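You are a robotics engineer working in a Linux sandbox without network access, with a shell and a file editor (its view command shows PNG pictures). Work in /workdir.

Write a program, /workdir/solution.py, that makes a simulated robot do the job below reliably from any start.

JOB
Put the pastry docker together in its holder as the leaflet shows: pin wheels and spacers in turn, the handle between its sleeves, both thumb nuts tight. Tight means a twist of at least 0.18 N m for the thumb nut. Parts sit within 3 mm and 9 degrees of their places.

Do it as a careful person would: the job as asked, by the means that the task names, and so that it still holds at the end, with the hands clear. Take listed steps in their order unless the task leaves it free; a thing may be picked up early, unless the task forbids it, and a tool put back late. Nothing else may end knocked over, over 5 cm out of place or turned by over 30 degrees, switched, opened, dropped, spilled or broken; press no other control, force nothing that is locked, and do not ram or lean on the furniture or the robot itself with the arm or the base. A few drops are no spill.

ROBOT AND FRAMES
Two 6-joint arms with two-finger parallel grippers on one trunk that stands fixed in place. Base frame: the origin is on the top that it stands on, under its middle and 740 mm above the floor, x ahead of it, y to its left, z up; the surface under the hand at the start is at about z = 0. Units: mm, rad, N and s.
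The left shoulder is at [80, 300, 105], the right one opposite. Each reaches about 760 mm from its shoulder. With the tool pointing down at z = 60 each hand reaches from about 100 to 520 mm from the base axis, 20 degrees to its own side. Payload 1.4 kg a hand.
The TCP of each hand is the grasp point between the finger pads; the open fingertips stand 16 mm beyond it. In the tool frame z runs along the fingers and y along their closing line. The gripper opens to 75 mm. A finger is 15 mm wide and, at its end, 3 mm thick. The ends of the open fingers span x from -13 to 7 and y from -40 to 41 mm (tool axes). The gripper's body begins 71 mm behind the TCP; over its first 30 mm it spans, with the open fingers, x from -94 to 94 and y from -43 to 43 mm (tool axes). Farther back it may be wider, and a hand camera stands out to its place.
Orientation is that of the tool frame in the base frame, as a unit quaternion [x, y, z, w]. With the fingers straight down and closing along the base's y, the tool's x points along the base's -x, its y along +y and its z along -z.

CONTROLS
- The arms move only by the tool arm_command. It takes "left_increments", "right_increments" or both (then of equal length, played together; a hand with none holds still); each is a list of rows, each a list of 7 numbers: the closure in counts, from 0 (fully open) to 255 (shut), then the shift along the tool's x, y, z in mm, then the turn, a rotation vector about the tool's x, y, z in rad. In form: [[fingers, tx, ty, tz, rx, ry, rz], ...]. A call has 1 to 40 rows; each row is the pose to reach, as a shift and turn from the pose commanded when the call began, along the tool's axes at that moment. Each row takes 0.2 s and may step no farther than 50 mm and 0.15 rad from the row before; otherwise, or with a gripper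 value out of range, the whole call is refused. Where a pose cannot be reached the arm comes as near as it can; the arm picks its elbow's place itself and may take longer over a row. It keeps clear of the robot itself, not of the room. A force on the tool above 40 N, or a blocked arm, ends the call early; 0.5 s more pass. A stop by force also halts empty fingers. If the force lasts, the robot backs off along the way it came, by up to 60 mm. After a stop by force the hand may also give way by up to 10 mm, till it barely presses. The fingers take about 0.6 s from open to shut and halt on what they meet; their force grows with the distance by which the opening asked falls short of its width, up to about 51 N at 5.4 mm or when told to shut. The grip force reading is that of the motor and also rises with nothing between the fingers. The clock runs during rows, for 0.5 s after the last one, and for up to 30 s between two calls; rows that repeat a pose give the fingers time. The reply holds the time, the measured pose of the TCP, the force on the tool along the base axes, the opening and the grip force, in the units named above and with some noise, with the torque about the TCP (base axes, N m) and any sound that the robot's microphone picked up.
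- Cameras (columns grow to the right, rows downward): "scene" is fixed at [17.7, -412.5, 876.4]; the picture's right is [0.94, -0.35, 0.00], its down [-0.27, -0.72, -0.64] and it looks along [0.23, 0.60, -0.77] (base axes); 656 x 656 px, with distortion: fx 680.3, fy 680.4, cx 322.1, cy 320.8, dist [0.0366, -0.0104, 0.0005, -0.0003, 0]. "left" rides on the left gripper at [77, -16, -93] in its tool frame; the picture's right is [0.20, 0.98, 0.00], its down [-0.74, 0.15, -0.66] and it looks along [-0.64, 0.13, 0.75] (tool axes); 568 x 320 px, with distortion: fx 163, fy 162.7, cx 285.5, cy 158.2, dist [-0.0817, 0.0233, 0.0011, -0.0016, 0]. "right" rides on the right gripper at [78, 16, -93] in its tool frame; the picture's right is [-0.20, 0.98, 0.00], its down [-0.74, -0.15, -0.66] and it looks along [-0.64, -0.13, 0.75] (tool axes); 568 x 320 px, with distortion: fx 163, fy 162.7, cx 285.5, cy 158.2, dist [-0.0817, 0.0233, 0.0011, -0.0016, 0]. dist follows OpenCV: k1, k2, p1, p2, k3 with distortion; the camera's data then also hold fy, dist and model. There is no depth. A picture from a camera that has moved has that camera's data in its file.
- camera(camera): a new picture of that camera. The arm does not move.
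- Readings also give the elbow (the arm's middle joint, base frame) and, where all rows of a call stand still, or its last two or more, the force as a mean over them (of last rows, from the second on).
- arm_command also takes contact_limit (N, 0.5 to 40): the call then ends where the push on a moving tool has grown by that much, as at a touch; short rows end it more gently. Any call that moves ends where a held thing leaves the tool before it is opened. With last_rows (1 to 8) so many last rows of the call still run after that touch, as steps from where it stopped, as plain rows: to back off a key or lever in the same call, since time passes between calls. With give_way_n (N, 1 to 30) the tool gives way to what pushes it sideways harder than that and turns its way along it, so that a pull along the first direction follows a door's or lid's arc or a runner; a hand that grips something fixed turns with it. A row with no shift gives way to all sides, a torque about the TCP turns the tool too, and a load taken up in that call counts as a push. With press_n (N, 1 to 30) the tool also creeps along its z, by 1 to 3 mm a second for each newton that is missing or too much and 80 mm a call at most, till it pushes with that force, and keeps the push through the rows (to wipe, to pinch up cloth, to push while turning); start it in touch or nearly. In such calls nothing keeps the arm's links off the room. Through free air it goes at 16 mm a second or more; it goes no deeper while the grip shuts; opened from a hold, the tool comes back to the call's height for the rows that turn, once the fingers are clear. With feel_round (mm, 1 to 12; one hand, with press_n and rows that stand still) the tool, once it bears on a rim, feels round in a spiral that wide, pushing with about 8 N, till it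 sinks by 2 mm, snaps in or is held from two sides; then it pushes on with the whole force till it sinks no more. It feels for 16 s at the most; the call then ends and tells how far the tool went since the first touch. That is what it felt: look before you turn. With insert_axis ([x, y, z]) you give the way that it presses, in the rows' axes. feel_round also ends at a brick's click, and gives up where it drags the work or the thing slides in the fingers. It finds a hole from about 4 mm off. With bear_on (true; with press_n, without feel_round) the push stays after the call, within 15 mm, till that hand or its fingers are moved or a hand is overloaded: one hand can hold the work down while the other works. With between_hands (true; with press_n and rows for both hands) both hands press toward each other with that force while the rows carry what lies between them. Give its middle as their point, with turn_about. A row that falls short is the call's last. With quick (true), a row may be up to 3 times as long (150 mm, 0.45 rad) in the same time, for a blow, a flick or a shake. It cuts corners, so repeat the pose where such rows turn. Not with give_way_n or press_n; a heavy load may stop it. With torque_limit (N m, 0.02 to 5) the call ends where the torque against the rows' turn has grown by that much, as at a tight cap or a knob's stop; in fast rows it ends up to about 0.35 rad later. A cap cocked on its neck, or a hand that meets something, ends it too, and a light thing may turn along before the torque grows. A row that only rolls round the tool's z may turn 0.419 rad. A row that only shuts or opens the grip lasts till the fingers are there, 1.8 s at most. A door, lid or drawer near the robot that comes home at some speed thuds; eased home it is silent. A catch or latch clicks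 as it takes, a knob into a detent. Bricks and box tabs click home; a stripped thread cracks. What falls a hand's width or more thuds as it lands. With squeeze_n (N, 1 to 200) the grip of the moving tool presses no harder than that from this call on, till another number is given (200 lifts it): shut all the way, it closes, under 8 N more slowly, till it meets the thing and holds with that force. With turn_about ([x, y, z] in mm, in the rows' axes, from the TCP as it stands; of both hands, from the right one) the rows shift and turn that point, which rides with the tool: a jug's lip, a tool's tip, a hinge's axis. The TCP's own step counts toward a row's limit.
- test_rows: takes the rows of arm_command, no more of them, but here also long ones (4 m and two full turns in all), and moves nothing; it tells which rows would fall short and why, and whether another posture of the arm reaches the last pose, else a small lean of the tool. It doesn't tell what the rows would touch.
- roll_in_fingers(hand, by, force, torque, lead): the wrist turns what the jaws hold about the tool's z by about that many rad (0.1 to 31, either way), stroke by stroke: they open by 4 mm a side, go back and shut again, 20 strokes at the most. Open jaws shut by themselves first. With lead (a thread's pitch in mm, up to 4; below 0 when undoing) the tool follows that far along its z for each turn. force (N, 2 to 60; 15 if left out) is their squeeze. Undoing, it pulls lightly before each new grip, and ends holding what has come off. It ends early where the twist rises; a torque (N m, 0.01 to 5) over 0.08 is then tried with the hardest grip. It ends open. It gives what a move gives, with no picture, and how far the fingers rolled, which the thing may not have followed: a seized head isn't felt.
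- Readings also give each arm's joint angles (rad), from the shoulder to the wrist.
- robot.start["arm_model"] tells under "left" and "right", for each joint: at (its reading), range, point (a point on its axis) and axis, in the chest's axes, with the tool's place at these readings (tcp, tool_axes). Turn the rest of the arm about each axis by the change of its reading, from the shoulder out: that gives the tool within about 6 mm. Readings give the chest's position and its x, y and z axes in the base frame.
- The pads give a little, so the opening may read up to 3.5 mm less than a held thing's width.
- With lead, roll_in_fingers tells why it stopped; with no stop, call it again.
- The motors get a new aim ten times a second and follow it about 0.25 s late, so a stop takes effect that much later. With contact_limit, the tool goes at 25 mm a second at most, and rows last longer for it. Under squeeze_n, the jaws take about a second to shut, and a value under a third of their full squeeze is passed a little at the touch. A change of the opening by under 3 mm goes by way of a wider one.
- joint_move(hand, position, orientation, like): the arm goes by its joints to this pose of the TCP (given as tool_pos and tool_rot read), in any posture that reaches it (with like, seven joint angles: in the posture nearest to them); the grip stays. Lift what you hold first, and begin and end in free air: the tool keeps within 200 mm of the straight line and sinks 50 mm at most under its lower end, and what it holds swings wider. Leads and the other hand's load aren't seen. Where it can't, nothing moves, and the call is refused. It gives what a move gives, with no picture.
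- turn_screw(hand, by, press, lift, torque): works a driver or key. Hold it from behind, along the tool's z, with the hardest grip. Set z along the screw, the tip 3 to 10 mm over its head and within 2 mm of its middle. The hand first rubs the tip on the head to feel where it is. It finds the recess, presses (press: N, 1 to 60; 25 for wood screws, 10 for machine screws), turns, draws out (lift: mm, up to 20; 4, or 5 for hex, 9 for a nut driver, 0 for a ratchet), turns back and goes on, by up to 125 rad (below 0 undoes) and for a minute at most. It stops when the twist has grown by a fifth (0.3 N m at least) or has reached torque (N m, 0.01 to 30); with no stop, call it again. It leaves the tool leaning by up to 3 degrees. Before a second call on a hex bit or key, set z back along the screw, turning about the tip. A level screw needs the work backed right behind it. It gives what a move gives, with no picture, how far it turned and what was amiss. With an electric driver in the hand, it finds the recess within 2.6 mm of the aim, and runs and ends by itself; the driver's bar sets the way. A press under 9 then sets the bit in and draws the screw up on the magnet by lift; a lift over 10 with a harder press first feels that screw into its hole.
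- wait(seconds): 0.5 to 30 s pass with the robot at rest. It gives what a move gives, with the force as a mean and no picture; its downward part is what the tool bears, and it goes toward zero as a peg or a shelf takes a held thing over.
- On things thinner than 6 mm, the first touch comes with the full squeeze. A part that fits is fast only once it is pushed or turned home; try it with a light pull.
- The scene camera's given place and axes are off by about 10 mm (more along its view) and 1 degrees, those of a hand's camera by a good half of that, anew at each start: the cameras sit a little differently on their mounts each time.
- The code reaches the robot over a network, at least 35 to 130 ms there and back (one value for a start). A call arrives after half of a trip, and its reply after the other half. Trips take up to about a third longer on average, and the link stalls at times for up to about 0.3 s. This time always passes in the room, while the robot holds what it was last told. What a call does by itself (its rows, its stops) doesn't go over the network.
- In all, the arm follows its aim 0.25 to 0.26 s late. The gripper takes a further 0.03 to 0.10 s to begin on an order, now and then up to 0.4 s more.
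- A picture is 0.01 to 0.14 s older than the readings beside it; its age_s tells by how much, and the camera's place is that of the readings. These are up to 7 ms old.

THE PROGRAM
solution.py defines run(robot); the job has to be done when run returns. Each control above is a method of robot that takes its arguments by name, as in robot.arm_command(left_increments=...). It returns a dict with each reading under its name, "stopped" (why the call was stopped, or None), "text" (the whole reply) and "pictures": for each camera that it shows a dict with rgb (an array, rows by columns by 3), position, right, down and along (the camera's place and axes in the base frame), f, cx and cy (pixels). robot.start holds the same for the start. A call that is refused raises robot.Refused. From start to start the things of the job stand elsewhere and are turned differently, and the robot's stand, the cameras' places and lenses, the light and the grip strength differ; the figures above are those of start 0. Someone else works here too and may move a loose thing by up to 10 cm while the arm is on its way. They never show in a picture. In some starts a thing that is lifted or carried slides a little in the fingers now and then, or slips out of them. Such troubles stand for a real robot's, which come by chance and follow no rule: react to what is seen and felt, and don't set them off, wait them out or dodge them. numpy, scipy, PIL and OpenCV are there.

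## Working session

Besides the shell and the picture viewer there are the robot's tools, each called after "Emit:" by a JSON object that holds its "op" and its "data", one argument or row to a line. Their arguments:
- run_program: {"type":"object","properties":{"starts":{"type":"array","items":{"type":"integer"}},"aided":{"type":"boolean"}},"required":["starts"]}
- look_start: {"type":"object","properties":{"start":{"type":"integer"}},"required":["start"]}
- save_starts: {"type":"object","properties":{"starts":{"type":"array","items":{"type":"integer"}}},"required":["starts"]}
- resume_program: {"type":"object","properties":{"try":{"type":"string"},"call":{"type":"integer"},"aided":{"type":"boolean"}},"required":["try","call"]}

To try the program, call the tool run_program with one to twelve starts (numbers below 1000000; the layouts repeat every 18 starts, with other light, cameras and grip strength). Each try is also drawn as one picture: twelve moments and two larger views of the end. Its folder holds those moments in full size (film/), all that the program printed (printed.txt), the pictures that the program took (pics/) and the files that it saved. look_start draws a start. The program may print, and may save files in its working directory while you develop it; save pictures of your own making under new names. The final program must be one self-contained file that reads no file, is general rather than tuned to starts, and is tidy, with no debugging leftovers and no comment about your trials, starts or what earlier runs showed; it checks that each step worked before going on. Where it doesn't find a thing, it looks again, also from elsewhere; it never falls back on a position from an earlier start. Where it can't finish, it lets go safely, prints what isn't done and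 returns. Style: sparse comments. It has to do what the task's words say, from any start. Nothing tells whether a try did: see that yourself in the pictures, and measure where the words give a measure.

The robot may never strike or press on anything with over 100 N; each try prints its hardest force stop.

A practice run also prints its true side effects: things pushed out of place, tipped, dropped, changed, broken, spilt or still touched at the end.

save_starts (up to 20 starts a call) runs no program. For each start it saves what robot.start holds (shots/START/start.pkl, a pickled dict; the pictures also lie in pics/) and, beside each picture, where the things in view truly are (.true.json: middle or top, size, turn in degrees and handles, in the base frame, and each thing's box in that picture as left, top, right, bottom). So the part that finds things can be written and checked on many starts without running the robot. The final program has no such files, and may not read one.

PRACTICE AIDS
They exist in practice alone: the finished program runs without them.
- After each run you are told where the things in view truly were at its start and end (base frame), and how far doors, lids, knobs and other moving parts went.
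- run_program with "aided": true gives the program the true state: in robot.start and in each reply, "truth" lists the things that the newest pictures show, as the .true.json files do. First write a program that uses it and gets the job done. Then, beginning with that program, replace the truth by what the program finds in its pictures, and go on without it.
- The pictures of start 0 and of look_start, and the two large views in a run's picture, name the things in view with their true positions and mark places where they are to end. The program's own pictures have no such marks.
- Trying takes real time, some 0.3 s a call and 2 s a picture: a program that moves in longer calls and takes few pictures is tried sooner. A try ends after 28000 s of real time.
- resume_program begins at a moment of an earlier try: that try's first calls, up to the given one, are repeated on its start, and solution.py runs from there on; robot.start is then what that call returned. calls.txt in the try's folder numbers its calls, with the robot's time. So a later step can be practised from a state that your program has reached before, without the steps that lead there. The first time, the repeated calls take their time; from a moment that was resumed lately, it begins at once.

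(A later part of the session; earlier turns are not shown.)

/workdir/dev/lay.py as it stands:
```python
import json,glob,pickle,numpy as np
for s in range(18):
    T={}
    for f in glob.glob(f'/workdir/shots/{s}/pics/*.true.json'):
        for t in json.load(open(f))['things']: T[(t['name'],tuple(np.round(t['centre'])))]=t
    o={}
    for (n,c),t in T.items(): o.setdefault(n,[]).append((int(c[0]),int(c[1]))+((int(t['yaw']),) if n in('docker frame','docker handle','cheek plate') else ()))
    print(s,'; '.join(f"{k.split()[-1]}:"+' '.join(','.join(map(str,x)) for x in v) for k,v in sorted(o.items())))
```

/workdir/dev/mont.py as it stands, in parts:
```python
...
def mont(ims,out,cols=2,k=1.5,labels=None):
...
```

View /workdir/start0/pics/000_scene.png

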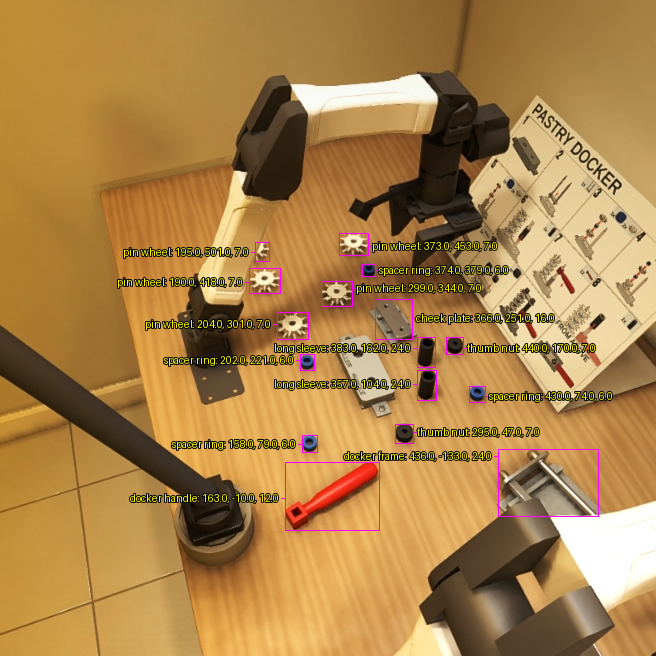

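```bash
cd /workdir; python3 dev/lay.py; for i in 4 5 6 7 8 9 10 11 12 13 14; do echo "## e$i"; cat dev/e$i.py; done; cat dev/mont.py
```

```text
0 plate:366,251,-86; frame:436,-133,-166; handle:163,-10,14; sleeve:383,162 357,104; wheel:204,301 190,418 195,501 373,453 299,344; ring:158,79 430,74 202,221 374,379; nut:440,170 295,47
1 plate:324,399,-77; frame:328,-9,-161; handle:119,45,-59; sleeve:259,163 436,216; wheel:170,414 116,559 219,640 209,558 346,555; ring:149,240 391,267 248,437 369,475; nut:289,298 378,208
2 plate:416,225,-116; frame:354,-154,-178; handle:125,6,89; sleeve:342,205 446,146; wheel:156,242 250,318 262,439 344,495 390,354; ring:313,567 121,590 166,467 454,350; nut:261,35 340,60
3 plate:420,105,-76; frame:439,-248,165; handle:266,-112,-99; board:437,-255; sleeve:386,-5 490,-1; wheel:196,187 264,292 290,427 369,341 369,266; ring:448,2 337,158 396,448; nut:374,-52 445,-55
4 plate:445,88,-73; frame:449,-230,180; handle:163,-154,-17; sleeve:380,19 414,-98; wheel:211,111 160,254 189,421 247,304 405,279; ring:463,191 378,79 330,463 470,374; nut:292,-46 306,-164
5 plate:399,375,-70; coil:376,-345; frame:413,75,-175; handle:182,191,-74; sleeve:407,290 434,192; wheel:241,498 239,595 285,726 442,609 451,471; ring:82,690 383,506 151,575 248,801; nut:258,280
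6 plate:403,150,-96; frame:442,-253,172; handle:290,-240,-159; board:441,-260; sleeve:430,9 371,12; wheel:266,187 139,180 266,363 436,336 362,242; ring:363,355 155,437 332,171; nut:380,-54 365,-127
7 plate:379,154,-75; frame:398,-231,179; handle:168,-160,-126; sleeve:404,67 465,-55; wheel:192,205 248,292 294,439 417,342 290,203; ring:127,113 462,49 505,362 613,338; nut:426,4 338,-61
8 plate:346,-36,-90; frame:421,-321,165; handle:144,-143,-164; sleeve:409,-47 422,-159; wheel:147,41 250,107 156,285 246,201 386,190; ring:194,-68 356,77 484,338 105,180; nut:261,-129 310,-236
9 plate:428,33,-76; frame:387,-327,176; handle:175,-352,-91; sleeve:355,-53 482,-121; wheel:175,9 249,106 243,256 350,250 364,139; ring:355,31 351,348 467,228 138,126; nut:342,-159 243,-214
10 plate:417,-83,-125; frame:458,-445,168; handle:209,-391,-151; sleeve:296,-241 428,-267; wheel:250,6 192,84 300,229 474,82 386,50; ring:500,-210 197,-122 419,225 462,0; nut:306,-295 429,-218
11 plate:468,205,-87; frame:427,-134,165; handle:161,-88,137; sleeve:385,100 385,151; wheel:233,311 211,401 204,507 452,447 353,399; ring:148,118 206,202 394,539 369,293; nut:338,84 273,47
12 plate:372,32,-110; frame:437,-329,-180; handle:281,-251,95; sleeve:379,-50 460,-166; wheel:263,105 263,195 183,323 378,257 361,157; ring:152,52 212,-23 122,122 452,134; nut:450,-94 328,-75
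13 plate:367,44,-106; frame:445,-336,173; handle:282,-271,-102; sleeve:438,4 487,-93; wheel:174,58 161,222 261,168 441,227 350,156; ring:389,-58 433,-186 212,-77 451,300; nut:275,-163 379,-216
14 plate:371,51,-91; frame:377,-295,-180; handle:273,-131,-51; sleeve:440,-10 435,-163; wheel:184,182 266,250 157,343 296,344 412,229; ring:590,279 215,78 378,450 542,330; nut:381,-106 449,-77
15 plate:446,211,-122; tin:341,-300 341,-395; frame:419,-164,180; handle:266,-43,-75; sleeve:443,91 436,14; wheel:205,229 266,336 419,454 350,314; ring:348,251 338,154 434,330; nut:352,82 255,68
16 plate:352,69,-61; frame:371,-255,151; handle:234,-116,-67; sleeve:444,-16 472,27; wheel:180,102 251,206 212,397 365,378 371,243; ring:452,334 292,361 430,157 78,73; nut:335,-20 325,-106
17 plate:417,270,-60; frame:449,-53,177; handle:168,128,-137; sleeve:330,240 350,63; wheel:186,286 156,432 221,533 350,549 248,422; ring:421,479 95,560 546,519 340,443; nut:293,143 412,154
## e4
import sys; sys.path.insert(0,'/workdir/dev')
from arm1 import *
@main
def run(b):
    L,R=b.L,b.R
    R.rel([[0,0,2]]); R.hand(130); b.cam('left'); b.tell('docker frame')
    R.go(R.true()@pose([0,0,-60])); R.go(pose([250,-250,150],aim(20,20)),joint=True)
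    # push the axle sideways with shut fingertips
    T=pose([255,-2,150],aim(0,60)); L.go(pose([230,60,160],aim(-30,40)),joint=True,grip=255); L.go(T,joint=True); L.settle(T)
    for i in range(7):
        L.rel([[2,0,0]]); b.cam('scene'); b.tell('docker frame')
    L.rel([[-25,0,0]]); b.cam('scene'); b.tell('docker frame')
    L.go(pose([230,80,150],aim(-30,30)),joint=True,grip=0)
    for P,yaw,off,z in (([263,105],105,0,2),([263,195],113,11.25,2),([361,157],180,22.5,2)):
        a0=L.az(P); az=yaw+off+45*round((a0-yaw-off)/45)
        T=pose([*P,z],aim(az,15))@pose([-5,0,-15])
        L.go(up(T,40),grip=0); L.go(up(T,8)); L.settle(up(T,8)); L.go(T); L.settle(T); b.cam('left'); L.hand(255); b.cam('left'); b.tell('pin wheel',P)
        L.go(up(T,30)); b.cam('left'); b.tell('pin wheel',P); L.go(up(T,1)); L.hand(0); L.go(up(T,40))
## e5
import sys; sys.path.insert(0,'/workdir/dev')
from arm1 import *
A=np.array([280.9,-2,0])
def pick(b,L,P,tilt=20,z=2,az=None,g=0):
    T=pose([*P,z],aim(L.az(P) if az is None else az,tilt))@pose([-3,0,-15])
    L.go(up(T,60),grip=g,joint=True,say=False); L.go(up(T,8),say=False); L.settle(up(T,8),.8,2); L.go(T,say=False); L.settle(T,.8,2); L.hand(255)
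    rel=inv(L.true())@pose([*P,0],Rz(L.az(P) if az is None else az)); L.go(up(T,100),say=False); return rel
@main
def run(b):
    L,R=b.L,b.R
    R.go(pose([250,-130,165],aim(75,55)),joint=True,grip=0)
    for P,off in (([264,105],[0,0]),([263,195],[1.8,0]),([361,156],[0,1.8]),([378,257],[-1.8,0]),([183,323],[0,-1.8])):
        rel=pick(b,L,P); at=lambda z:pose(A+[*off,z],Rz(L.az(A)))@inv(rel)
        L.go(pose([240,90,185],aim(-40,20)),joint=True,say=False)
        L.go(at(178),joint=True); L.go(at(169),say=False); L.settle(at(169)); b.cam('left'); b.cam('right'); b.tell('pin wheel',A)
        L.go(at(151),step=4); L.settle(at(151)); b.cam('left'); b.cam('right');b.tell('pin wheel',A); b.tell('docker frame')
        L.hand(0); b.cam('right'); b.tell('pin wheel',A); b.call('wait',seconds=3); L.say(); b.cam('right'); b.tell('pin wheel',A)
        z=max(t['centre'][2] for t in b.things('pin wheel',A))
        if z>140: break
        L.go(at(178),say=False); L.go(pose([240,90,185],aim(-40,20)),joint=True,say=False)
## e6
import sys; sys.path.insert(0,'/workdir/dev')
from arm1 import *
A=np.array([280.9,-58,0])
def pick(b,L,P,tilt=20,z=2,az=None,g=0):
    T=pose([*P,z],aim(L.az(P) if az is None else az,tilt))@pose([-3,0,-15])
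    L.go(up(T,70),grip=g,joint=True,say=False); L.go(up(T,8),say=False); L.settle(up(T,8),.8,2); L.go(T,say=False); L.settle(T,.8,2); L.hand(255)
    rel=inv(L.true())@pose([*P,0],Rz(L.az(P) if az is None else az)); L.go(up(T,100),say=False); return rel
def sleeve(b,R,P,off):
    rel=pick(b,R,P,z=22,g=90); at=lambda z:pose(A+[*off,z],Rz(R.az(A)))@inv(rel)
    R.go(pose([280,-150,210],aim(40,20)),joint=True,say=False)
    R.go(at(178),joint=True); R.go(at(169),say=False); R.settle(at(169)); b.cam('left'); b.cam('right'); b.tell('long sleeve',A)
    R.go(at(151),step=4); R.settle(at(151)); b.cam('left'); b.cam('right');b.tell('long sleeve',A); b.tell('docker frame')
    R.hand(120); b.cam('right'); b.tell('long sleeve',A); b.call('wait',seconds=2); R.say(); b.cam('right'); b.tell('long sleeve',A)
    R.go(at(178),say=False); R.go(pose([280,-150,210],aim(40,20)),joint=True,say=False)
@main
def run(b):
    L,R=b.L,b.R
    L.go(pose([200,60,165],aim(-55,55)),joint=True,grip=0)
    sleeve(b,R,[379,-50],[1.5,0])
    H0=pose([286,-310.2,0],Rz(94.8)); H1=pose(A,Rz(-90)); best=[]
    for flip in(0,180):
        for t in range(-30,31,10):
            for l in range(-20,21,10):
                G=pose([45,0,12.4],Rx(l)@aim(flip,t))@pose([-2,0,-7])
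                m=min(R.K.margin(R.solve(T@G,R.K.q0)) for T in(H0,up(H0,60),up(H1,175),up(H1,75)))
                best.append((m-.002*abs(l),flip,t,l,G))
    best.sort(key=lambda x:-x[0]); print([x[:4] for x in best[:6]]); G=best[0][4]; T=H0@G
    R.go(up(T,70),grip=90,joint=True,say=False); R.go(up(T,8),say=False); R.settle(up(T,8),.8,2); R.go(T,say=False); R.settle(T,.8,2); R.hand(255); b.cam('right'); b.tell('docker handle')
    G=inv(H0)@R.true(); R.go(up(T,100)); b.cam('right'); b.tell('docker handle'); at=lambda z:up(H1,z)@G
    R.go(up(at(180),[0,-80,0]),joint=True); R.go(at(178)); R.go(at(169),say=False); R.settle(at(169)); b.cam('left'); b.cam('right'); b.tell('docker handle')
## e7
import sys; sys.path.insert(0,'/workdir/dev')
from arm1 import *
A=np.array([280.9,-58,0])
@main
def run(b):
    L,R=b.L,b.R
    T0=up(R.true(),[.5,0,-169.5]); 
    for off in([0,0],[1,0],[2,0],[0,1],[0,2],[-1.5,0],[0,-1.5]):
        at=lambda z:up(T0,[*off,z]); print('OFF',off)
        R.go(at(153),step=4,say=False); R.settle(at(153),.4)
        R.go(at(138),step=2,contact_limit=8); b.cam('right'); b.tell('docker handle'); b.tell('docker frame')
        R.go(at(154),step=4,say=False)
    at=lambda z:up(T0,[0,0,z])
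    R.settle(at(153),.4); R.go(at(72),step=5,contact_limit=10); b.cam('right'); b.cam('left'); b.tell('docker handle'); b.tell('docker frame')
## e8
import sys; sys.path.insert(0,'/workdir/dev')
from arm1 import *
A=np.array([280.9,-58,0])
def pick(b,L,P,tilt=20,z=2,az=None,g=0):
    T=pose([*P,z],aim(L.az(P) if az is None else az,tilt))@pose([-3,0,-15])
    L.go(up(T,70),grip=g,joint=True,say=False); L.go(up(T,8),say=False); L.settle(up(T,8),.8,2); L.go(T,say=False); L.settle(T,.8,2); L.hand(255)
    rel=inv(L.true())@pose([*P,0],Rz(L.az(P) if az is None else az)); L.go(up(T,100),say=False); return rel
def sleeve(b,R,P,off):
    rel=pick(b,R,P,z=30,g=90); at=lambda z:pose(A+[*off,z],Rz(R.az(A)))@inv(rel)
    R.go(pose([330,-200,210],aim(30,20)),joint=True,say=False)
    R.go(at(178),joint=True); R.go(at(169),say=False); R.settle(at(169)); b.cam('right'); b.tell('long sleeve',A)
    R.go(at(101),step=4,contact_limit=10); b.cam('right');b.tell('long sleeve',A); b.tell('docker frame')
    R.hand(120); b.cam('right'); b.tell('long sleeve',A)
    R.go(at(178),say=False); R.go(pose([280,-150,210],aim(40,20)),joint=True,say=False)
@main
def run(b):
    L,R=b.L,b.R
    R.hand(100); b.cam('right'); b.tell('docker handle'); b.call('wait',seconds=2); b.cam('right'); b.tell('docker handle'); R.rel([[0,0,40],[0,0,80],[0,0,100]])
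    L.go(pose([200,200,150],aim(-40,20)),joint=True)
    sleeve(b,R,[460,-166],[2,0])
    R.go(pose([250,-250,150],aim(20,20)),joint=True)
    H0=pose([372.1,32,13],Rz(-110.5)); H1=pose([280.9,-30,0],Rz(-90)); best=[]
    for flip in(0,180):
        for t in range(-30,31,5):
                G=pose([0,0,2.5],aim(flip,t))@pose([-2,0,-8])
                m=min(L.K.margin(L.solve(T@G,L.K.q0)) for T in(H0,up(H0,60),up(H1,178),up(H1,149)))
                best.append((m-.002*abs(t),flip,t,G))
    best.sort(key=lambda x:-x[0]); print([x[:3] for x in best[:6]]); G=best[0][3]; T=H0@G
    L.go(up(T,70),grip=60,joint=True,say=False); L.go(up(T,12),say=False); L.settle(up(T,12),.8,2); L.go(T,say=False); L.settle(T,.8,2); L.hand(255); b.cam('left'); b.tell('cheek plate')
    G=inv(H0)@L.true(); L.go(up(T,80)); b.cam('left'); b.tell('cheek plate'); at=lambda z:up(H1,z)@G
    L.go(up(at(178),[0,100,0]),joint=True); L.go(at(178)); L.go(at(168),say=False); L.settle(at(168)); b.cam('left'); b.tell('cheek plate')
    R.go(pose([215,-130,165],aim(55,55)),joint=True,grip=0); b.cam('right')
## e9
import sys; sys.path.insert(0,'/workdir/dev')
from arm1 import *
@main
def run(b):
    L,R=b.L,b.R
    T0=up(L.true(),[-2,0,-168.5]); 
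    for off in([2,0],[0,0],[-2,0],[0,2],[0,-2],[3.5,0]):
        at=lambda z:up(T0,[*off,z]); print('OFF',off)
        L.go(at(168),step=4,say=False); L.settle(at(167),.4,5); b.cam('right'); b.cam('left'); b.tell('cheek plate')
        L.go(at(156),step=1.5,contact_limit=8); b.cam('left'); b.tell('cheek plate'); b.tell('docker frame')
        L.go(at(170),step=4,say=False)
## e10
import sys; sys.path.insert(0,'/workdir/dev')
from arm1 import *
@main
def run(b):
    L,R=b.L,b.R
    ax=list(map(float,L.true()[:3,:3].T@[0,0,-1]))
    L.rel([[0,0,0]]*5,press_n=3,insert_axis=ax); b.cam('left'); b.tell('cheek plate'); b.tell('docker frame')
    L.rel([[0,0,0]]*5,press_n=6,insert_axis=ax); b.cam('left'); b.tell('cheek plate'); b.tell('docker frame')
    L.rel([[0,0,0]]*5,press_n=6,insert_axis=ax,give_way_n=1); b.cam('left'); b.tell('cheek plate'); b.tell('docker frame')
    L.hand(90); b.cam('left');  b.cam('right'); b.tell('cheek plate'); b.tell('docker frame')
## e11
import sys; sys.path.insert(0,'/workdir/dev')
from arm1 import *
A=np.array([280.9,-58,0])
@main
def run(b):
    L,R=b.L,b.R
    L.rel([[0,0,30]]); L.go(pose([200,150,190],aim(-40,25)),joint=True)
    R.go(pose([250,-250,170],aim(20,20)),joint=True)
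    P=[450,-94]; G=pose([0,0,7],aim(0,30))@pose([-1,0,-10.5]); H0=pose([*P,0],Rz(10)); T=H0@G
    R.go(pose([420,-200,140],aim(10,30)),joint=True)
    R.go(up(T,70),grip=90,say=False); R.go(up(T,8),say=False); R.settle(up(T,8),.8,2); R.go(T,say=False); R.settle(T,.6,3); R.hand(255); b.cam('right'); b.tell('thumb nut',P)
    G=inv(H0)@R.true(); R.go(up(T,100)); b.cam('right'); b.tell('thumb nut',P)
    R.go(pose([400,-150,200],aim(20,30)),joint=True)
    at=lambda z,a:pose(A+[0,0,z],Rz(R.az(A)+a))@G
    R.go(at(178,50)); R.go(at(168,50),say=False); R.settle(at(168,50),.4); b.cam('right'); b.tell('thumb nut',A)
    L.go(pose([200,30,165],aim(-50,55)),joint=True,grip=0); b.cam('left'); b.tell('thumb nut',A)
    ax=list(map(float,R.true()[:3,:3].T@[0,0,-1]))
    R.rel([[0,0,0]]*5,press_n=3,insert_axis=ax); b.cam('left'); b.tell('thumb nut',A); b.tell('docker frame')
    pickle.dump(G,open('/workdir/dev/G.pkl','wb'))
    for a in range(-90,91,15): print(a,R.K.margin(R.solve(at(165,a),R.K.q0)).round(2),end='; ')
## e12
import sys; sys.path.insert(0,'/workdir/dev')
from arm1 import *
A=np.array([280.9,-58,0])
@main
def run(b):
    L,R=b.L,b.R
    L.rel([[0,0,30]]); L.go(pose([200,150,190],aim(-40,25)),joint=True)
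    R.go(pose([250,-250,170],aim(20,20)),joint=True)
    P=[450,-94]; G=pose([0,0,7],aim(0,30))@pose([-1,0,-10.5]); H0=pose([*P,0],Rz(10)); T=H0@G
    R.go(pose([420,-200,140],aim(10,30)),joint=True)
    R.go(up(T,70),grip=90,say=False); R.go(up(T,8),say=False); R.settle(up(T,8),.8,2); R.go(T,say=False); R.settle(T,.6,3); R.hand(255); b.cam('right'); b.tell('thumb nut',P)
    G=inv(H0)@R.true(); R.go(up(T,100)); b.cam('right'); b.tell('thumb nut',P)
    R.go(pose([400,-150,200],aim(20,30)),joint=True)
    at=lambda z,a:pose(A+[0,0,z],Rz(R.az(A)+a))@G
    R.go(at(178,50)); R.go(at(168,50),say=False); R.settle(at(168,50),.4); b.cam('right'); b.tell('thumb nut',A)
    L.go(pose([200,30,165],aim(-50,55)),joint=True,grip=0); b.cam('left'); b.tell('thumb nut',A)
    ax=list(map(float,R.true()[:3,:3].T@[0,0,-1]))
    R.rel([[0,0,0]]*5,press_n=3,insert_axis=ax); b.cam('left'); b.tell('thumb nut',A); b.tell('docker frame')
    pickle.dump(G,open('/workdir/dev/G.pkl','wb'))
    def turn(a0,a1,z,z1,step=8,**k):
        n=int(abs(a1-a0)/step)+1; Q=[R.qq()]
        for i in range(n): Q.append(R.solve(at(z+(z1-z)*(i+1)/n,a0+(a1-a0)*(i+1)/n),Q[-1]))
        R.play([pose(*R.K.fk(q)) for q in Q[1:]],0,**k); R.say(at(z1,a1)); print('    torque',R.rd('wrist_torque')*100,np.degrees(rv(R.true()[:3,:3]@at(z1,a1)[:3,:3].T)))
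    z=(R.true()@inv(G))[2,3]; ax=list(map(float,R.true()[:3,:3].T@[0,0,-1]))
    turn(50,-55,z,z,press_n=2,insert_axis=ax); b.cam('left'); b.tell('thumb nut',A[:2]+[-20,0]); z=160
    for i in range(18):
        R.hand(135); turn(-55,55,z+1,z+1,step=24,quick=True); R.settle(at(z,55),1.,1); R.hand(255,squeeze_n=15)
        turn(55,-55,z,z-.4,torque_limit=.25); z=max(154,z-.38); b.cam('left'); b.tell('thumb nut',A[:2]+[-20,0]); b.tell('docker frame')
        if b.log[-2][2]['stopped']: break
## e13
import sys; sys.path.insert(0,'/workdir/dev')
from arm1 import *
A=np.array([280.9,-58,0])
@main
def run(b):
    L,R=b.L,b.R; G=pickle.load(open('/workdir/dev/G.pkl','rb'))
    at=lambda z,a:pose(A+[0,0,z],Rz(R.az(A)+a))@G
    def turn(a0,a1,z,z1,step=8,**k):
        n=int(abs(a1-a0)/step)+1; Q=[R.qq()]
        for i in range(n): Q.append(R.solve(at(z+(z1-z)*(i+1)/n,a0+(a1-a0)*(i+1)/n),Q[-1]))
        R.play([pose(*R.K.fk(q)) for q in Q[1:]],0,**k); R.say(at(z1,a1)); print('    torque',R.rd('wrist_torque')*100,np.degrees(rv(R.true()[:3,:3]@at(z1,a1)[:3,:3].T)))
    z=154; a=-55
    for i in range(5):
        R.hand(135); turn(a,55,z+1,z+1,step=24,quick=True); R.settle(at(z,55),1.,1); R.hand(255,squeeze_n=15)
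        turn(55,-55,z,z,torque_limit=.25); b.cam('left'); b.tell('thumb nut',A[:2]+[-20,0]); b.tell('docker frame')
        a=np.degrees(rv((R.true()@inv(at(z,0)))[:3,:3]))[2]
        if b.log[-2][2]['stopped']: break
## e14
import sys; sys.path.insert(0,'/workdir/dev')
from arm1 import *
A=np.array([280.9,-58,0])
@main
def run(b):
    L,R=b.L,b.R; G=pickle.load(open('/workdir/dev/G.pkl','rb'))
    at=lambda z,a:pose(A+[0,0,z],Rz(R.az(A)+a))@G
    def turn(a0,a1,z,z1,step=8,**k):
        n=int(abs(a1-a0)/step)+1; Q=[R.qq()]
        for i in range(n): Q.append(R.solve(at(z+(z1-z)*(i+1)/n,a0+(a1-a0)*(i+1)/n),Q[-1]))
        R.play([pose(*R.K.fk(q)) for q in Q[1:]],0,**k)
    z=154; ang=lambda:np.degrees(rv((R.true()@inv(at(z,0)))[:3,:3]))[2]
    R.hand(135); turn(ang(),30,z+1,z+1,step=24,quick=True); R.settle(at(z,30),1.,1); R.hand(255,squeeze_n=200)
    for i in range(22):
        Rm=R.true()[:3,:3]; c=apply(inv(G),np.zeros(3))
        r=b.call('arm_command',right_increments=[[255,0,0,0,*map(float,Rm.T@[0,0,-np.radians(2.5)])]]*3,turn_about=list(map(float,c)))
        b.cam('left'); print(i,'ang %.1f'%ang(),'tq',R.rd('wrist_torque')*100,[(t['yaw'],t['centre']) for t in b.things('thumb nut',A[:2]+[-20,0])+b.things('docker frame')],R.rd('grip_width'),[l for l in r['text'].split('\n') if 'heard' in l or 'stop' in l])
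import sys,cv2,numpy as np,glob,os
def mont(ims,out,cols=2,k=1.5,labels=None):
    o=[]
    for i,im in enumerate(ims):
        im=cv2.resize(im,None,fx=k,fy=k,interpolation=cv2.INTER_CUBIC) if k!=1 else im.copy()
        if labels: cv2.putText(im,str(labels[i]),(5,20),0,.6,(255,0,255),2)
        o.append(im)
    H=max(i.shape[0] for i in o);W=max(i.shape[1] for i in o)
    o=[np.pad(i,((0,H-i.shape[0]),(0,W-i.shape[1]),(0,0))) for i in o]
    while len(o)%cols: o.append(o[0]*0)
    cv2.imwrite(out,np.vstack([np.hstack(o[i:i+cols]) for i in range(0,len(o),cols)]))
if __name__=='__main__':
    run=glob.glob(f'/workdir/runs/{int(sys.argv[1]):03d}_*')[0]; cols=int(sys.argv[2]); k=float(sys.argv[3])
    crop=None; a=sys.argv[4:]
    if a and ',' in a[0]: crop=list(map(int,a[0].split(','))); a=a[1:]
    f=[]
    for x in a:
        if '-' in x:
            lo,hi=map(int,x.split('-')); f+=[g for g in sorted(glob.glob(run+'/pics/*.png'),key=lambda g:int(os.path.basename(g).split('_')[0])) if lo<=int(os.path.basename(g).split('_')[0])<=hi]
        else: f+=glob.glob(run+f'/pics/{int(x):03d}_*.png')
    ims=[cv2.imread(x) for x in f]
    if crop: ims=[i[crop[1]:crop[3],crop[0]:crop[2]] for i in ims]
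    mont(ims,'/workdir/v/a.png',cols,k,[os.path.basename(x)[:-4] for x in f])
```

```bash
cd /workdir; cat dev/ba2.py; cat dev/cal2.py; python3 - <<'E'
import pickle,numpy as np,sys
sys.path.insert(0,'dev')
np.set_printoptions(precision=3,suppress=True,linewidth=200)
S=pickle.load(open('shots/12/start.pkl','rb'))
print(S.keys()); print(S['arm_model'])
print({k:v for k,v in S['pictures']['left'].items() if k!='rgb'})
print(pickle.load(open('dev/cal12.pkl','rb')))
import ba
V,P,OBJ=pickle.load(open('dev/ba1.pkl','rb')) if 0 else (0,0,0)
E
cd dev; python3 -c "
from ba import *
V,P,OBJ=pickle.load(open('ba1.pkl','rb')); print({k:round(float(v),2) for k,v in P.items()})"
```

```text
from ba import *
import time
def build(P,name,mode,rec=None):
    FModel.mode=mode; FModel.rec=[] if mode=='rec' else rec; FModel.pos=0
    m=BUILD[name][1](P); FModel.mode=None; return m,FModel.rec
def step(V,P,OBJ,r,shape=True,P0=None,fixed=()):
    keys=[k for k in P if k not in fixed] if shape else []
    M={};dM={}
    for n in {o[0] for o in OBJ}:
        M[n],rec=build(P,n,'rec'); dM[n]={}
        for j,k in enumerate(keys):
            if k[0] in BUILD[n][0]:
                d=(build({**P,k:P[k]+.01},n,'play',rec)[0].E[:,:3]-M[n].E[:,:3])/.01
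                if np.abs(d).max()>0: dM[n][j]=d
    W=Model(); own=[]; loc=[]
    for j,(n,T,_) in enumerate(OBJ): W.add(M[n],T); own+=[j]*len(M[n].E); loc+=list(range(len(M[n].E)))
    own=np.array(own); loc=np.array(loc); ng=len(keys)+6*len(OBJ)+2; N=ng+6*len(V); H=np.zeros((N,N)); g=np.zeros(N); st=[]
    for a,v in enumerate(V):
        T=inv(v.est); idx,uv,n=outline(v,W,T); Pc=apply(T,W.E[idx,:3]); k=(np.linalg.norm(Pc,axis=1)<330)&(np.abs(uv[:,0]-284)<230); idx,uv,n,Pc=idx[k],uv[k],n[k],Pc[k]
        if len(idx)>10:
            o,G=profile(v,uv,n,np.ceil(r*1.5)); d,w=peaks(o,G,np.zeros(len(idx)),r*.7,10); w=w/(1+(d/(r*.35))**2)**2/.6**2
            I=v.sample(uv[:,None]+(d[:,None]+[-1,1])[...,None]*n[:,None]).sum(2); pol=np.sign(I[:,0]-I[:,1])
            Jp=np.array([((v.project(Pc+e)-uv)*n).sum(1)/.01 for e in np.eye(3)*.01]).T
            J=np.zeros((len(idx),ng+6)); J[:,ng:ng+3]=-Jp; J[:,ng+3:]=-np.cross(Pc,Jp); Jw=Jp@T[:3,:3]
            hb=ng-2+(v.hand=='right'); J[:,hb]=pol; d=d-pol*BIAS[v.hand]
            for j,(nm,To,_) in enumerate(OBJ):
                k=own[idx]==j
                if not k.any(): continue
                Jl=Jw[k]@To[:3,:3]; c=len(keys)+6*j; J[k,c:c+3]=Jl; J[k,c+3:c+6]=np.cross(M[nm].E[loc[idx[k]],:3],Jl)
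                for c,dd in dM[nm].items(): J[k,c]=(Jl*dd[loc[idx[k]]]).sum(1)
            ii=np.r_[:ng,ng+6*a:ng+6*a+6]; H[np.ix_(ii,ii)]+=J.T@(J*w[:,None]); g[ii]+=J.T@(w*d); st.append(np.median(np.abs(d[w>0]))); v.n=w.sum()
        else: v.n=0
        E=inv(v.prior)@v.est; x=np.r_[E[:3,3],rv(E[:3,:3])]; ww=1/np.r_[[4]*3,[.02]*3]**2; s=slice(ng+6*a,ng+6*a+6); H[s,s]+=np.diag(ww); g[s]-=ww*x
    for j,k in enumerate(keys): H[j,j]+=1/2**2; g[j]-=(P[k]-P0[k])/2**2
    for j,(n,T,T0) in enumerate(OBJ):
        E=inv(T0)@T; x=np.r_[E[:3,3],rv(E[:3,:3])]; sg=np.r_[.05,.05,.001,1e-5,1e-5,.2]
        if n in('holder','docker handle'): sg[:2]=5
        if n=='docker frame': sg=np.r_[.05,.1,2,.01,.01,.01]
        s=slice(len(keys)+6*j,len(keys)+6*j+6); H[s,s]+=np.diag(1/sg**2); g[s]-=x/sg**2
    H[ng-2,ng-2]+=1e-2 if shape else 1e9; H[ng-1,ng-1]+=1e-2 if shape else 1e9
    x=np.linalg.solve(H,g)
    for j,k in enumerate(keys): P[k]+=x[j]
    for j,o in enumerate(OBJ): o[1]=o[1]@twist(x[len(keys)+6*j:][:6])
    BIAS['left']+=x[ng-2]; BIAS['right']+=x[ng-1]
    C=np.linalg.inv(H)
    for a,v in enumerate(V): v.est=v.est@twist(x[ng+6*a:][:6]); v.info=H[ng+6*a:ng+6*a+6,ng+6*a:ng+6*a+6].copy()
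    print(r,np.mean(st),BIAS,flush=True); return W
BIAS={'left':0.,'right':0.}
if __name__=='__main__':
    V,P,OBJ=pickle.load(open('ba0.pkl','rb')); P0=dict(P)
    for r in(5,4,3,3): step(V,P,OBJ,r,False)
    for r in(3,3,3,2,2,2,2,1.5,1.5,1.5,1.5,1.5): W=step(V,P,OBJ,r,True,P0)
    print({k:round(float(x),2) for k,x in P.items()})
    for n,T,T0 in OBJ: print(n,T[:3,3],(inv(T0)@T)[:3,3],np.degrees(rv((inv(T0)@T)[:3,:3])))
    pickle.dump((V,P,OBJ),open('ba1.pkl','wb'))
    ims=[draw(v,[(W,inv(v.est))],3,(130,0,450,200)) for v in V if v.i in[(5,44),(5,80),(5,128),(5,152),(5,168),(4,32)]]
    mont(ims,'../v/a.png',2,1)
from cal1 import *
from kin0 import *
from scipy.optimize import least_squares
S=L[0][2]; K={h:Kin(S['arm_model'][h],np.array([0,0,105.])) for h in('left','right')}
def handmask(views):
    m=np.median([v.rgb.max(2) for v in views[::3]],0)<75
    n,lab=cv2.connectedComponents(m.astype(np.uint8)); m=lab==lab[310,284]
    m=cv2.morphologyEx(m.astype(np.uint8),cv2.MORPH_CLOSE,np.ones((15,15)))
    return cv2.dilate(m,np.ones((7,7)))==0
D={'left':[],'right':[]}; last=S
for i,(n,k,r) in enumerate(L):
    if 'left_tool_pos' in r: last=r
    if n=='camera' and k['camera']!='scene':
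        h=k['camera']; v=View(r['pictures'][h]); v.i=i; v.q=np.array(last[h+'_joint angles'])[[0,1,3,4,5,6]]
        v.tool=pose(last[h+'_tool_pos'],Ro.from_quat(last[h+'_tool_rot']).as_matrix()); v.F=np.r_[last[h+'_contact_force'],last[h+'_wrist_torque']]; D[h].append(v)
SP=np.array([t['centre'] for t in things if t['name']=='spacer ring']); BL=np.array([t['centre'] for t in things if t['name'] in('long sleeve','thumb nut')])
def blobs(m):
    n,lab,st,c=cv2.connectedComponentsWithStats(m.astype(np.uint8)); return c[1:][(st[1:,4]>12)&(st[1:,4]<2500)]
def model(h,v,x):
    A=pose(*K[h].fk(v.q)); B=pose(*K[h].fk(v.q+x[:6])); return B@inv(A)@v.T@twist(x[6:12])
out={}
for h in D:
    fm=handmask(D[h]); m=np.array([np.r_[(inv(v.tool)@v.T)[:3,3],np.degrees(rv((inv(v.tool)@v.T)[:3,:3]))] for v in D[h]]); print(h,'mount',m.mean(0),m.std(0))
    for v in D[h]:
        v.free&=fm; I=v.img; v.blue=blobs((I[...,2]>I[...,0]*1.15+5)&v.free); v.black=blobs((I.max(2)<70)&v.free&(I[...,2]<I[...,0]*1.1))
    x=np.zeros(12)
    for gate in(30,20,10,5,4):
        obs=[]
        for v in D[h]:
            T=inv(model(h,v,x))
            for P,B in((SP,v.blue),(BL,v.black))[:1 if gate>10 else 2]:
                if not len(B): continue
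                Pc=apply(T,P); uv=v.project(Pc); d=np.linalg.norm(uv[:,None]-B,axis=2)
                for a in range(len(P)):
                    j=d[a].argmin()
                    if Pc[a,2]>30 and d[a,j]<gate and d[:,j].argmin()==a and v.sees(uv[a]): obs.append((v,P[a],B[j]))
        def res(x):
            T={v.i:inv(model(h,v,x)) for v in D[h]}
            return np.r_[np.concatenate([v.project(apply(T[v.i],P))-b for v,P,b in obs]),x/np.r_[[.1]*6,[5]*3,[.03]*3]]
        r=least_squares(res,x,loss='soft_l1',x_scale=np.r_[[.1]*6,[5]*3,[.03]*3]); x=r.x
        print(h,gate,len(obs),np.median(np.abs(r.fun)),np.degrees(x[:6]),x[6:9],np.degrees(x[9:]))
    for v in D[h]: v.est=model(h,v,x)
    out[h]=x
pickle.dump(D,open('D4.pkl','wb'))
dict_keys(['stopped', 'text', 'time', 'left_tool_pos', 'left_tool_rot', 'left_contact_force', 'left_wrist_torque', 'left_grip_width', 'left_finger_force', 'left_joint angles', 'left_elbow', 'right_tool_pos', 'right_tool_rot', 'right_contact_force', 'right_wrist_torque', 'right_grip_width', 'right_finger_force', 'right_joint angles', 'right_elbow', 'chest position', 'chest axes', 'pictures', 'arm_model'])
{'left': {'at': [0.00471, 0.42883, 0.0, 1.31912, 1.38684, 1.56923, 0.00681], 'range': [[-2.58309, 3.01942], [-1.53589, 2.05949], [0.0, 0.0], [0.03491, 3.05433], [-1.53589, 1.53589], [0.03491, 3.10669], [-2.05949, 2.05949]], 'point': [[60.0, 300.0, -40.9], [80.0, 299.9, 0.0], [80.0, 299.9, 0.0], [189.8, 299.4, 240.1], [441.5, 298.2, 256.0], [481.5, 298.0, 182.3], [442.2, 298.1, 146.7]], 'axis': [[0.0, 0.0, -1.0], [0.0048, 1.0, 0.0], [0.0, 0.0, 0.0], [0.0048, 1.0, 0.0], [0.0048, 1.0, 0.0], [1.0, -0.0048, 0.0068], [-0.0068, 0.0015, 1.0]], 'slides': [False, False, False, False, False, False, False], 'tcp': [399.1, 297.8, 15.4], 'tool_axes': [[-1.0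, -0.0021, -0.0068], [-0.0021, 1.0, -0.0015], [0.0068, -0.0015, -1.0]]}, 'right': {'at': [0.00384, 0.43319, 0.0, 1.27165, 1.43606, 1.56853, 0.01117], 'range': [[-2.58309, 3.01942], [-1.53589, 2.05949], [0.0, 0.0], [0.03491, 3.05433], [-1.53589, 1.53589], [0.03491, 3.10669], [-2.05949, 2.05949]], 'point': [[60.0, -300.0, -40.9], [80.0, -299.9, 0.0], [80.0, -299.9, 0.0], [190.8, -299.5, 239.6], [441.7, -298.5, 266.4], [481.2, -298.4, 192.4], [441.7, -298.4, 157.1]], 'axis': [[0.0, 0.0, 1.0], [-0.0039, 1.0, 0.0], [0.0, 0.0, 0.0], [-0.0039, 1.0, 0.0], [-0.0039, 1.0, 0.0], [-1.0, -0.0039, -0.0007], [0.0007, 0.0023, -1.0]], 'slides': [False, False, False, False, False, False, False], 'tcp': [397.8, -297.8, 26.0], 'tool_axes': [[-1.0, 0.0072, -0.0006], [0.0072, 1.0, 0.0023], [0.0007, 0.0023, -1.0]]}}
{'position': array([320.6, 281.2, 213.2]), 'right': array([-0.203,  0.979, -0.002]), 'down': array([0.734, 0.153, 0.661]), 'along': array([ 0.648,  0.133, -0.75 ]), 'f': 163.0, 'cx': 285.5, 'cy': 158.2, 'fy': 162.7, 'dist': array([-0.082,  0.023,  0.001, -0.002,  0.   ]), 'model': 'radial', 'age_s': 0.111}
{'left': (array([[  0.194,  -0.736,  -0.649,  78.12 ],
       [  0.981,   0.141,   0.133,  -9.74 ],
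       [ -0.007,  -0.662,   0.749, -97.299],
       [  0.   ,   0.   ,   0.   ,   1.   ]]), array([ 0.001,  0.014, -0.007,  0.04 ,  0.028, -0.042, -0.002, -0.012,  5.012, -2.388, -4.798])), 'right': (array([[  -0.179,   -0.743,   -0.644,   78.685],
       [   0.984,   -0.136,   -0.117,   19.57 ],
       [  -0.001,   -0.655,    0.756, -106.806],
       [   0.   ,    0.   ,    0.   ,    1.   ]]), array([-0.001,  0.016,  0.   , -0.016, -0.003, -0.06 ,  0.   , -0.015, -2.632,  1.892, -1.905]))}
{'s_D': 21.5, 's_d': 11.47, 'l_D': 22.41, 'l_d': 15.94, 'n_D': 25.39, 'n_d': 7.25, 'w_D': 33.96, 'w_d': 11.03, 'w_z': 3.56, 'w_p0': 4.21, 'w_p1': 2.67, 'w_R': 26.23, 'p_r': 8.59, 'p_d': 6.55, 'p_s': 56.08, 'h_L': 119.88, 'h_W': 56.13, 'h_r': 8.27, 'h_H': 21.75, 'h_t': 0.47, 'h_d1': 16.86, 'h_d2': 12.78, 'h_s': 55.98, 'h_o': -0.05, 'h_oy': 0.04, 'h_tL': 159.83, 'h_tW': 20.12, 'f_s': 54.25, 'f_d': 8.61, 'f_a': 9.58, 'f_l': 127.25, 'f_sd': 5.39, 'f_top': 142.5, 'f_d1': 13.47, 'f_d2': 10.9, 'f_fl': 10.67, 'f_k': 0.68, 'f_bot': 14.88, 'g_a': 22.42, 'g_b': 22.55, 'g_h': 24.16, 'g_d': 11.32, 'g_z': 12.43, 'g_x1': 26.0, 'g_x2': 40.49, 'g_x3': 88.73, 'g_x4': 122.36, 'g_x5': 130.31, 'g_d0': 15.47, 'g_d1': 15.61, 'g_d2': 22.88, 'g_d3': 24.78, 'g_d4': 24.64, 'g_d5': 17.61}Traceback (most recent call last):
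  File "<stdin>", line 8, in <module>
  File "/workdir/dev/ba.py", line 7, in <module>
    things=json.load(open('../shots/12/pics/000_scene.true.json'))['things']
                     ~~~~^^^^^^^^^^^^^^^^^^^^^^^^^^^^^^^^^^^^^^^^
FileNotFoundError: [Errno 2] No such file or directory: '../shots/12/pics/000_scene.true.json'
```

```bash
cd /workdir; ls runs/004_start12/pics | head -80 | tr '\n' ' '; echo; ls runs/005_start12/pics | tr '\n' ' '; echo; ls runs/006_start9/pics | tr '\n' ' '; python3 dev/mont.py 4 3 1 20-50; cat dev/p4.py; cat dev/p3.py
```

```text
000_left.json 000_left.png 000_right.json 000_right.png 000_scene.json 000_scene.png 002_scene.json 002_scene.png 004_left.json 004_left.png 006_left.json 006_left.png 009_left.json 009_left.png 011_left.json 011_left.png 013_left.json 013_left.png 017_left.json 017_left.png 020_left.json 020_left.png 023_left.json 023_left.png 025_left.json 025_left.png 027_left.json 027_left.png 030_left.json 030_left.png 032_left.json 032_left.png 035_left.json 035_left.png 039_left.json 039_left.png 041_left.json 041_left.png 044_left.json 044_left.png 046_left.json 046_left.png 049_left.json 049_left.png 051_left.json 051_left.png 055_left.json 055_left.png 058_left.json 058_left.png 060_left.json 060_left.png 063_left.json 063_left.png 065_left.json 065_left.png 068_left.json 068_left.png 070_left.json 070_left.png 074_left.json 074_left.png 077_left.json 077_left.png 080_left.json 080_left.png 082_left.json 082_left.png 084_left.json 084_left.png 087_left.json 087_left.png 090_left.json 090_left.png 093_left.json 093_left.png 096_left.json 096_left.png 099_left.json 099_left.png 
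000_left.json 000_left.png 000_right.json 000_right.png 000_scene.json 000_scene.png 005_left.json 005_left.png 006_right.json 006_right.png 009_left.json 009_left.png 010_right.json 010_right.png 014_left.json 014_left.png 015_right.json 015_right.png 019_left.json 019_left.png 020_right.json 020_right.png 023_left.json 023_left.png 024_right.json 024_right.png 028_left.json 028_left.png 029_right.json 029_right.png 033_left.json 033_left.png 034_right.json 034_right.png 037_right.json 037_right.png 042_right.json 042_right.png 047_right.json 047_right.png 052_right.json 052_right.png 057_right.json 057_right.png 061_right.json 061_right.png 067_right.json 067_right.png 071_right.json 071_right.png 076_right.json 076_right.png 081_right.json 081_right.png 086_right.json 086_right.png 091_right.json 091_right.png 096_right.json 096_right.png 101_right.json 101_right.png 105_right.json 105_right.png 110_right.json 110_right.png 114_right.json 114_right.png 119_right.json 119_right.png 124_right.json 124_right.png 129_right.json 129_right.png 133_right.json 133_right.png 138_right.json 138_right.png 142_right.json 142_right.png 147_right.json 147_right.png 151_right.json 151_right.png 156_right.json 156_right.png 160_right.json 160_right.png 165_right.json 165_right.png 169_right.json 169_right.png 174_right.json 174_right.png 178_right.json 178_right.png 182_right.json 182_right.png 187_right.json 187_right.png 191_right.json 191_right.png 196_right.json 196_right.png 200_right.json 200_right.png 205_right.json 205_right.png 209_right.json 209_right.png 214_right.json 214_right.png 218_right.json 218_right.png 222_right.json 222_right.png 229_right.json 229_right.png 233_right.json 233_right.png 238_right.json 238_right.png 
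000_left.json 000_left.png 000_right.json 000_right.png 000_scene.json 000_scene.png def run(robot):
    b=Bot(robot); rng=np.random.default_rng(2); b.verbose=False
    h='left'
    try:
        for P in ([280,0,190],[280,200,190],[350,100,60]):
            P=np.array(P,float); R=radial(h,P,18)
            for k in range(3):
                b.go(h,P+rng.uniform(-1,1,3)*[30,30,0]+[0,0,20],R)
                b.go(h,P,R,hold=0); print('arrive',b.pose(h)[0]-P)
                for i in range(4):
                    b.call('wait',seconds=.5); print('   wait',b.pose(h)[0]-P,np.array(b.last[h+'_contact_force']))
            for k in range(3):
                b.go(h,P+rng.uniform(-1,1,3)*[30,30,0]+[0,0,20],R)
                b.go(h,P,R,hold=0); print('arrive',b.pose(h)[0]-P)
                for i in range(4):
                    e=P-b.pose(h)[0]; b.go(h,b.cmd[h][0]+e*.8,hold=0); print('   corr',b.pose(h)[0]-P,b.cmd[h][0]-P)
                b.call('wait',seconds=1.5); print('   wait',b.pose(h)[0]-P)
            b.go(h,P+[0,0,10],R)
            for i in range(8):
                b.go(h,P+[0,0,8-2*i],R,hold=0); print('   down',b.pose(h)[0]-b.cmd[h][0],np.array(b.last[h+'_contact_force']))
    finally:
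        b.save()
def run(robot):
    b=Bot(robot); rng=np.random.default_rng(2); b.verbose=False
    def views(h,P,n,zmin,dist):
        got=0
        for tries in range(3000):
            R=radial(h,P,rng.uniform(-25,45),rng.uniform(-110,110),rng.uniform(-25,25))
            cam=np.array([77.5,16 if h=='right' else -16,-93]); a=np.radians(rng.uniform(8,32))
            p=np.array(P)-R@(cam+rng.uniform(*dist)*np.array([-np.sin(a),0,np.cos(a)]))
            if p[2]<zmin or (p+R@cam)[2]<85 or p[0]>465 or abs(p[1])>400 or b.ok(h,p,R,.03) is None: continue
            if (p+R@np.array([-45,0,-85]))[0]>500: continue
            if not b.go(h,b.cmd[h][0]+[0,0,25]): pass
            if not b.go(h,p+[0,0,25],R): continue
            b.go(h,p,R); b.cam(h); got+=1
            if got==n: break
    try:
        b.go('left',[200,480,140],radial('left',[200,480,0]))
        for g in (0,60,120,180,220,255,0):
            b.go('left',grip=g,hold=4); b.go('right',grip=g,hold=4); b.cam('left'); b.cam('right')
        views('right',[437,-329,24],16,72,(120,190))
        views('right',[437,-265,24],5,75,(120,170))
        views('right',[281,-290,12],8,60,(120,180))
        views('right',[278,-30,25],10,85,(120,190))
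        views('right',[372,32,16],5,85,(140,190))
    finally:
        b.save()
```

View /workdir/v/a.png

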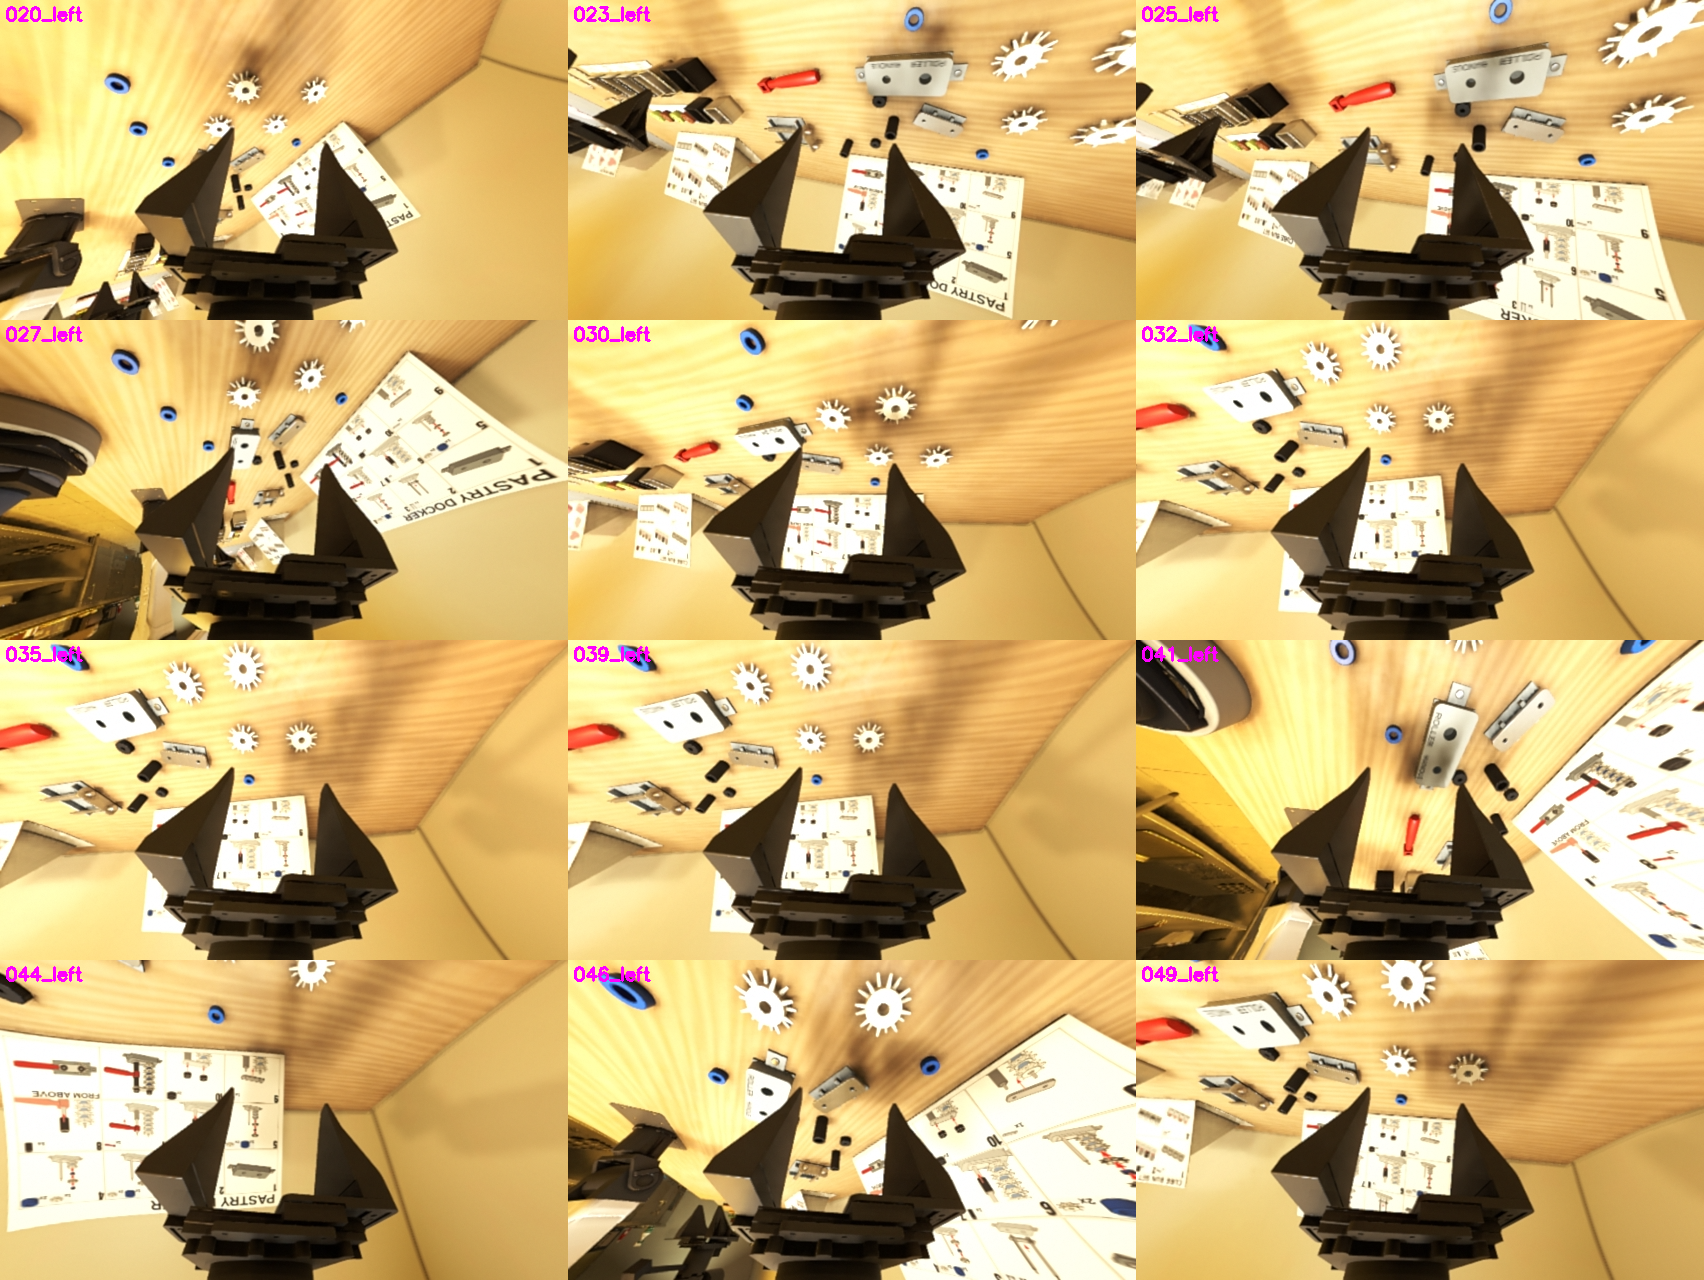

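```bash
cd /workdir; python3 - <<'E'
import cv2,sys
sys.path.insert(0,'dev')
from mont import mont
mont([cv2.imread(f'shots/{i}/pics/000_left.png') for i in range(18)],'v/a.png',3,1,list(range(18)))
mont([cv2.imread(f'shots/{i}/pics/000_scene.png') for i in range(18)],'v/b.png',6,.5,list(range(18)))
E
```

```text
(no output)
```

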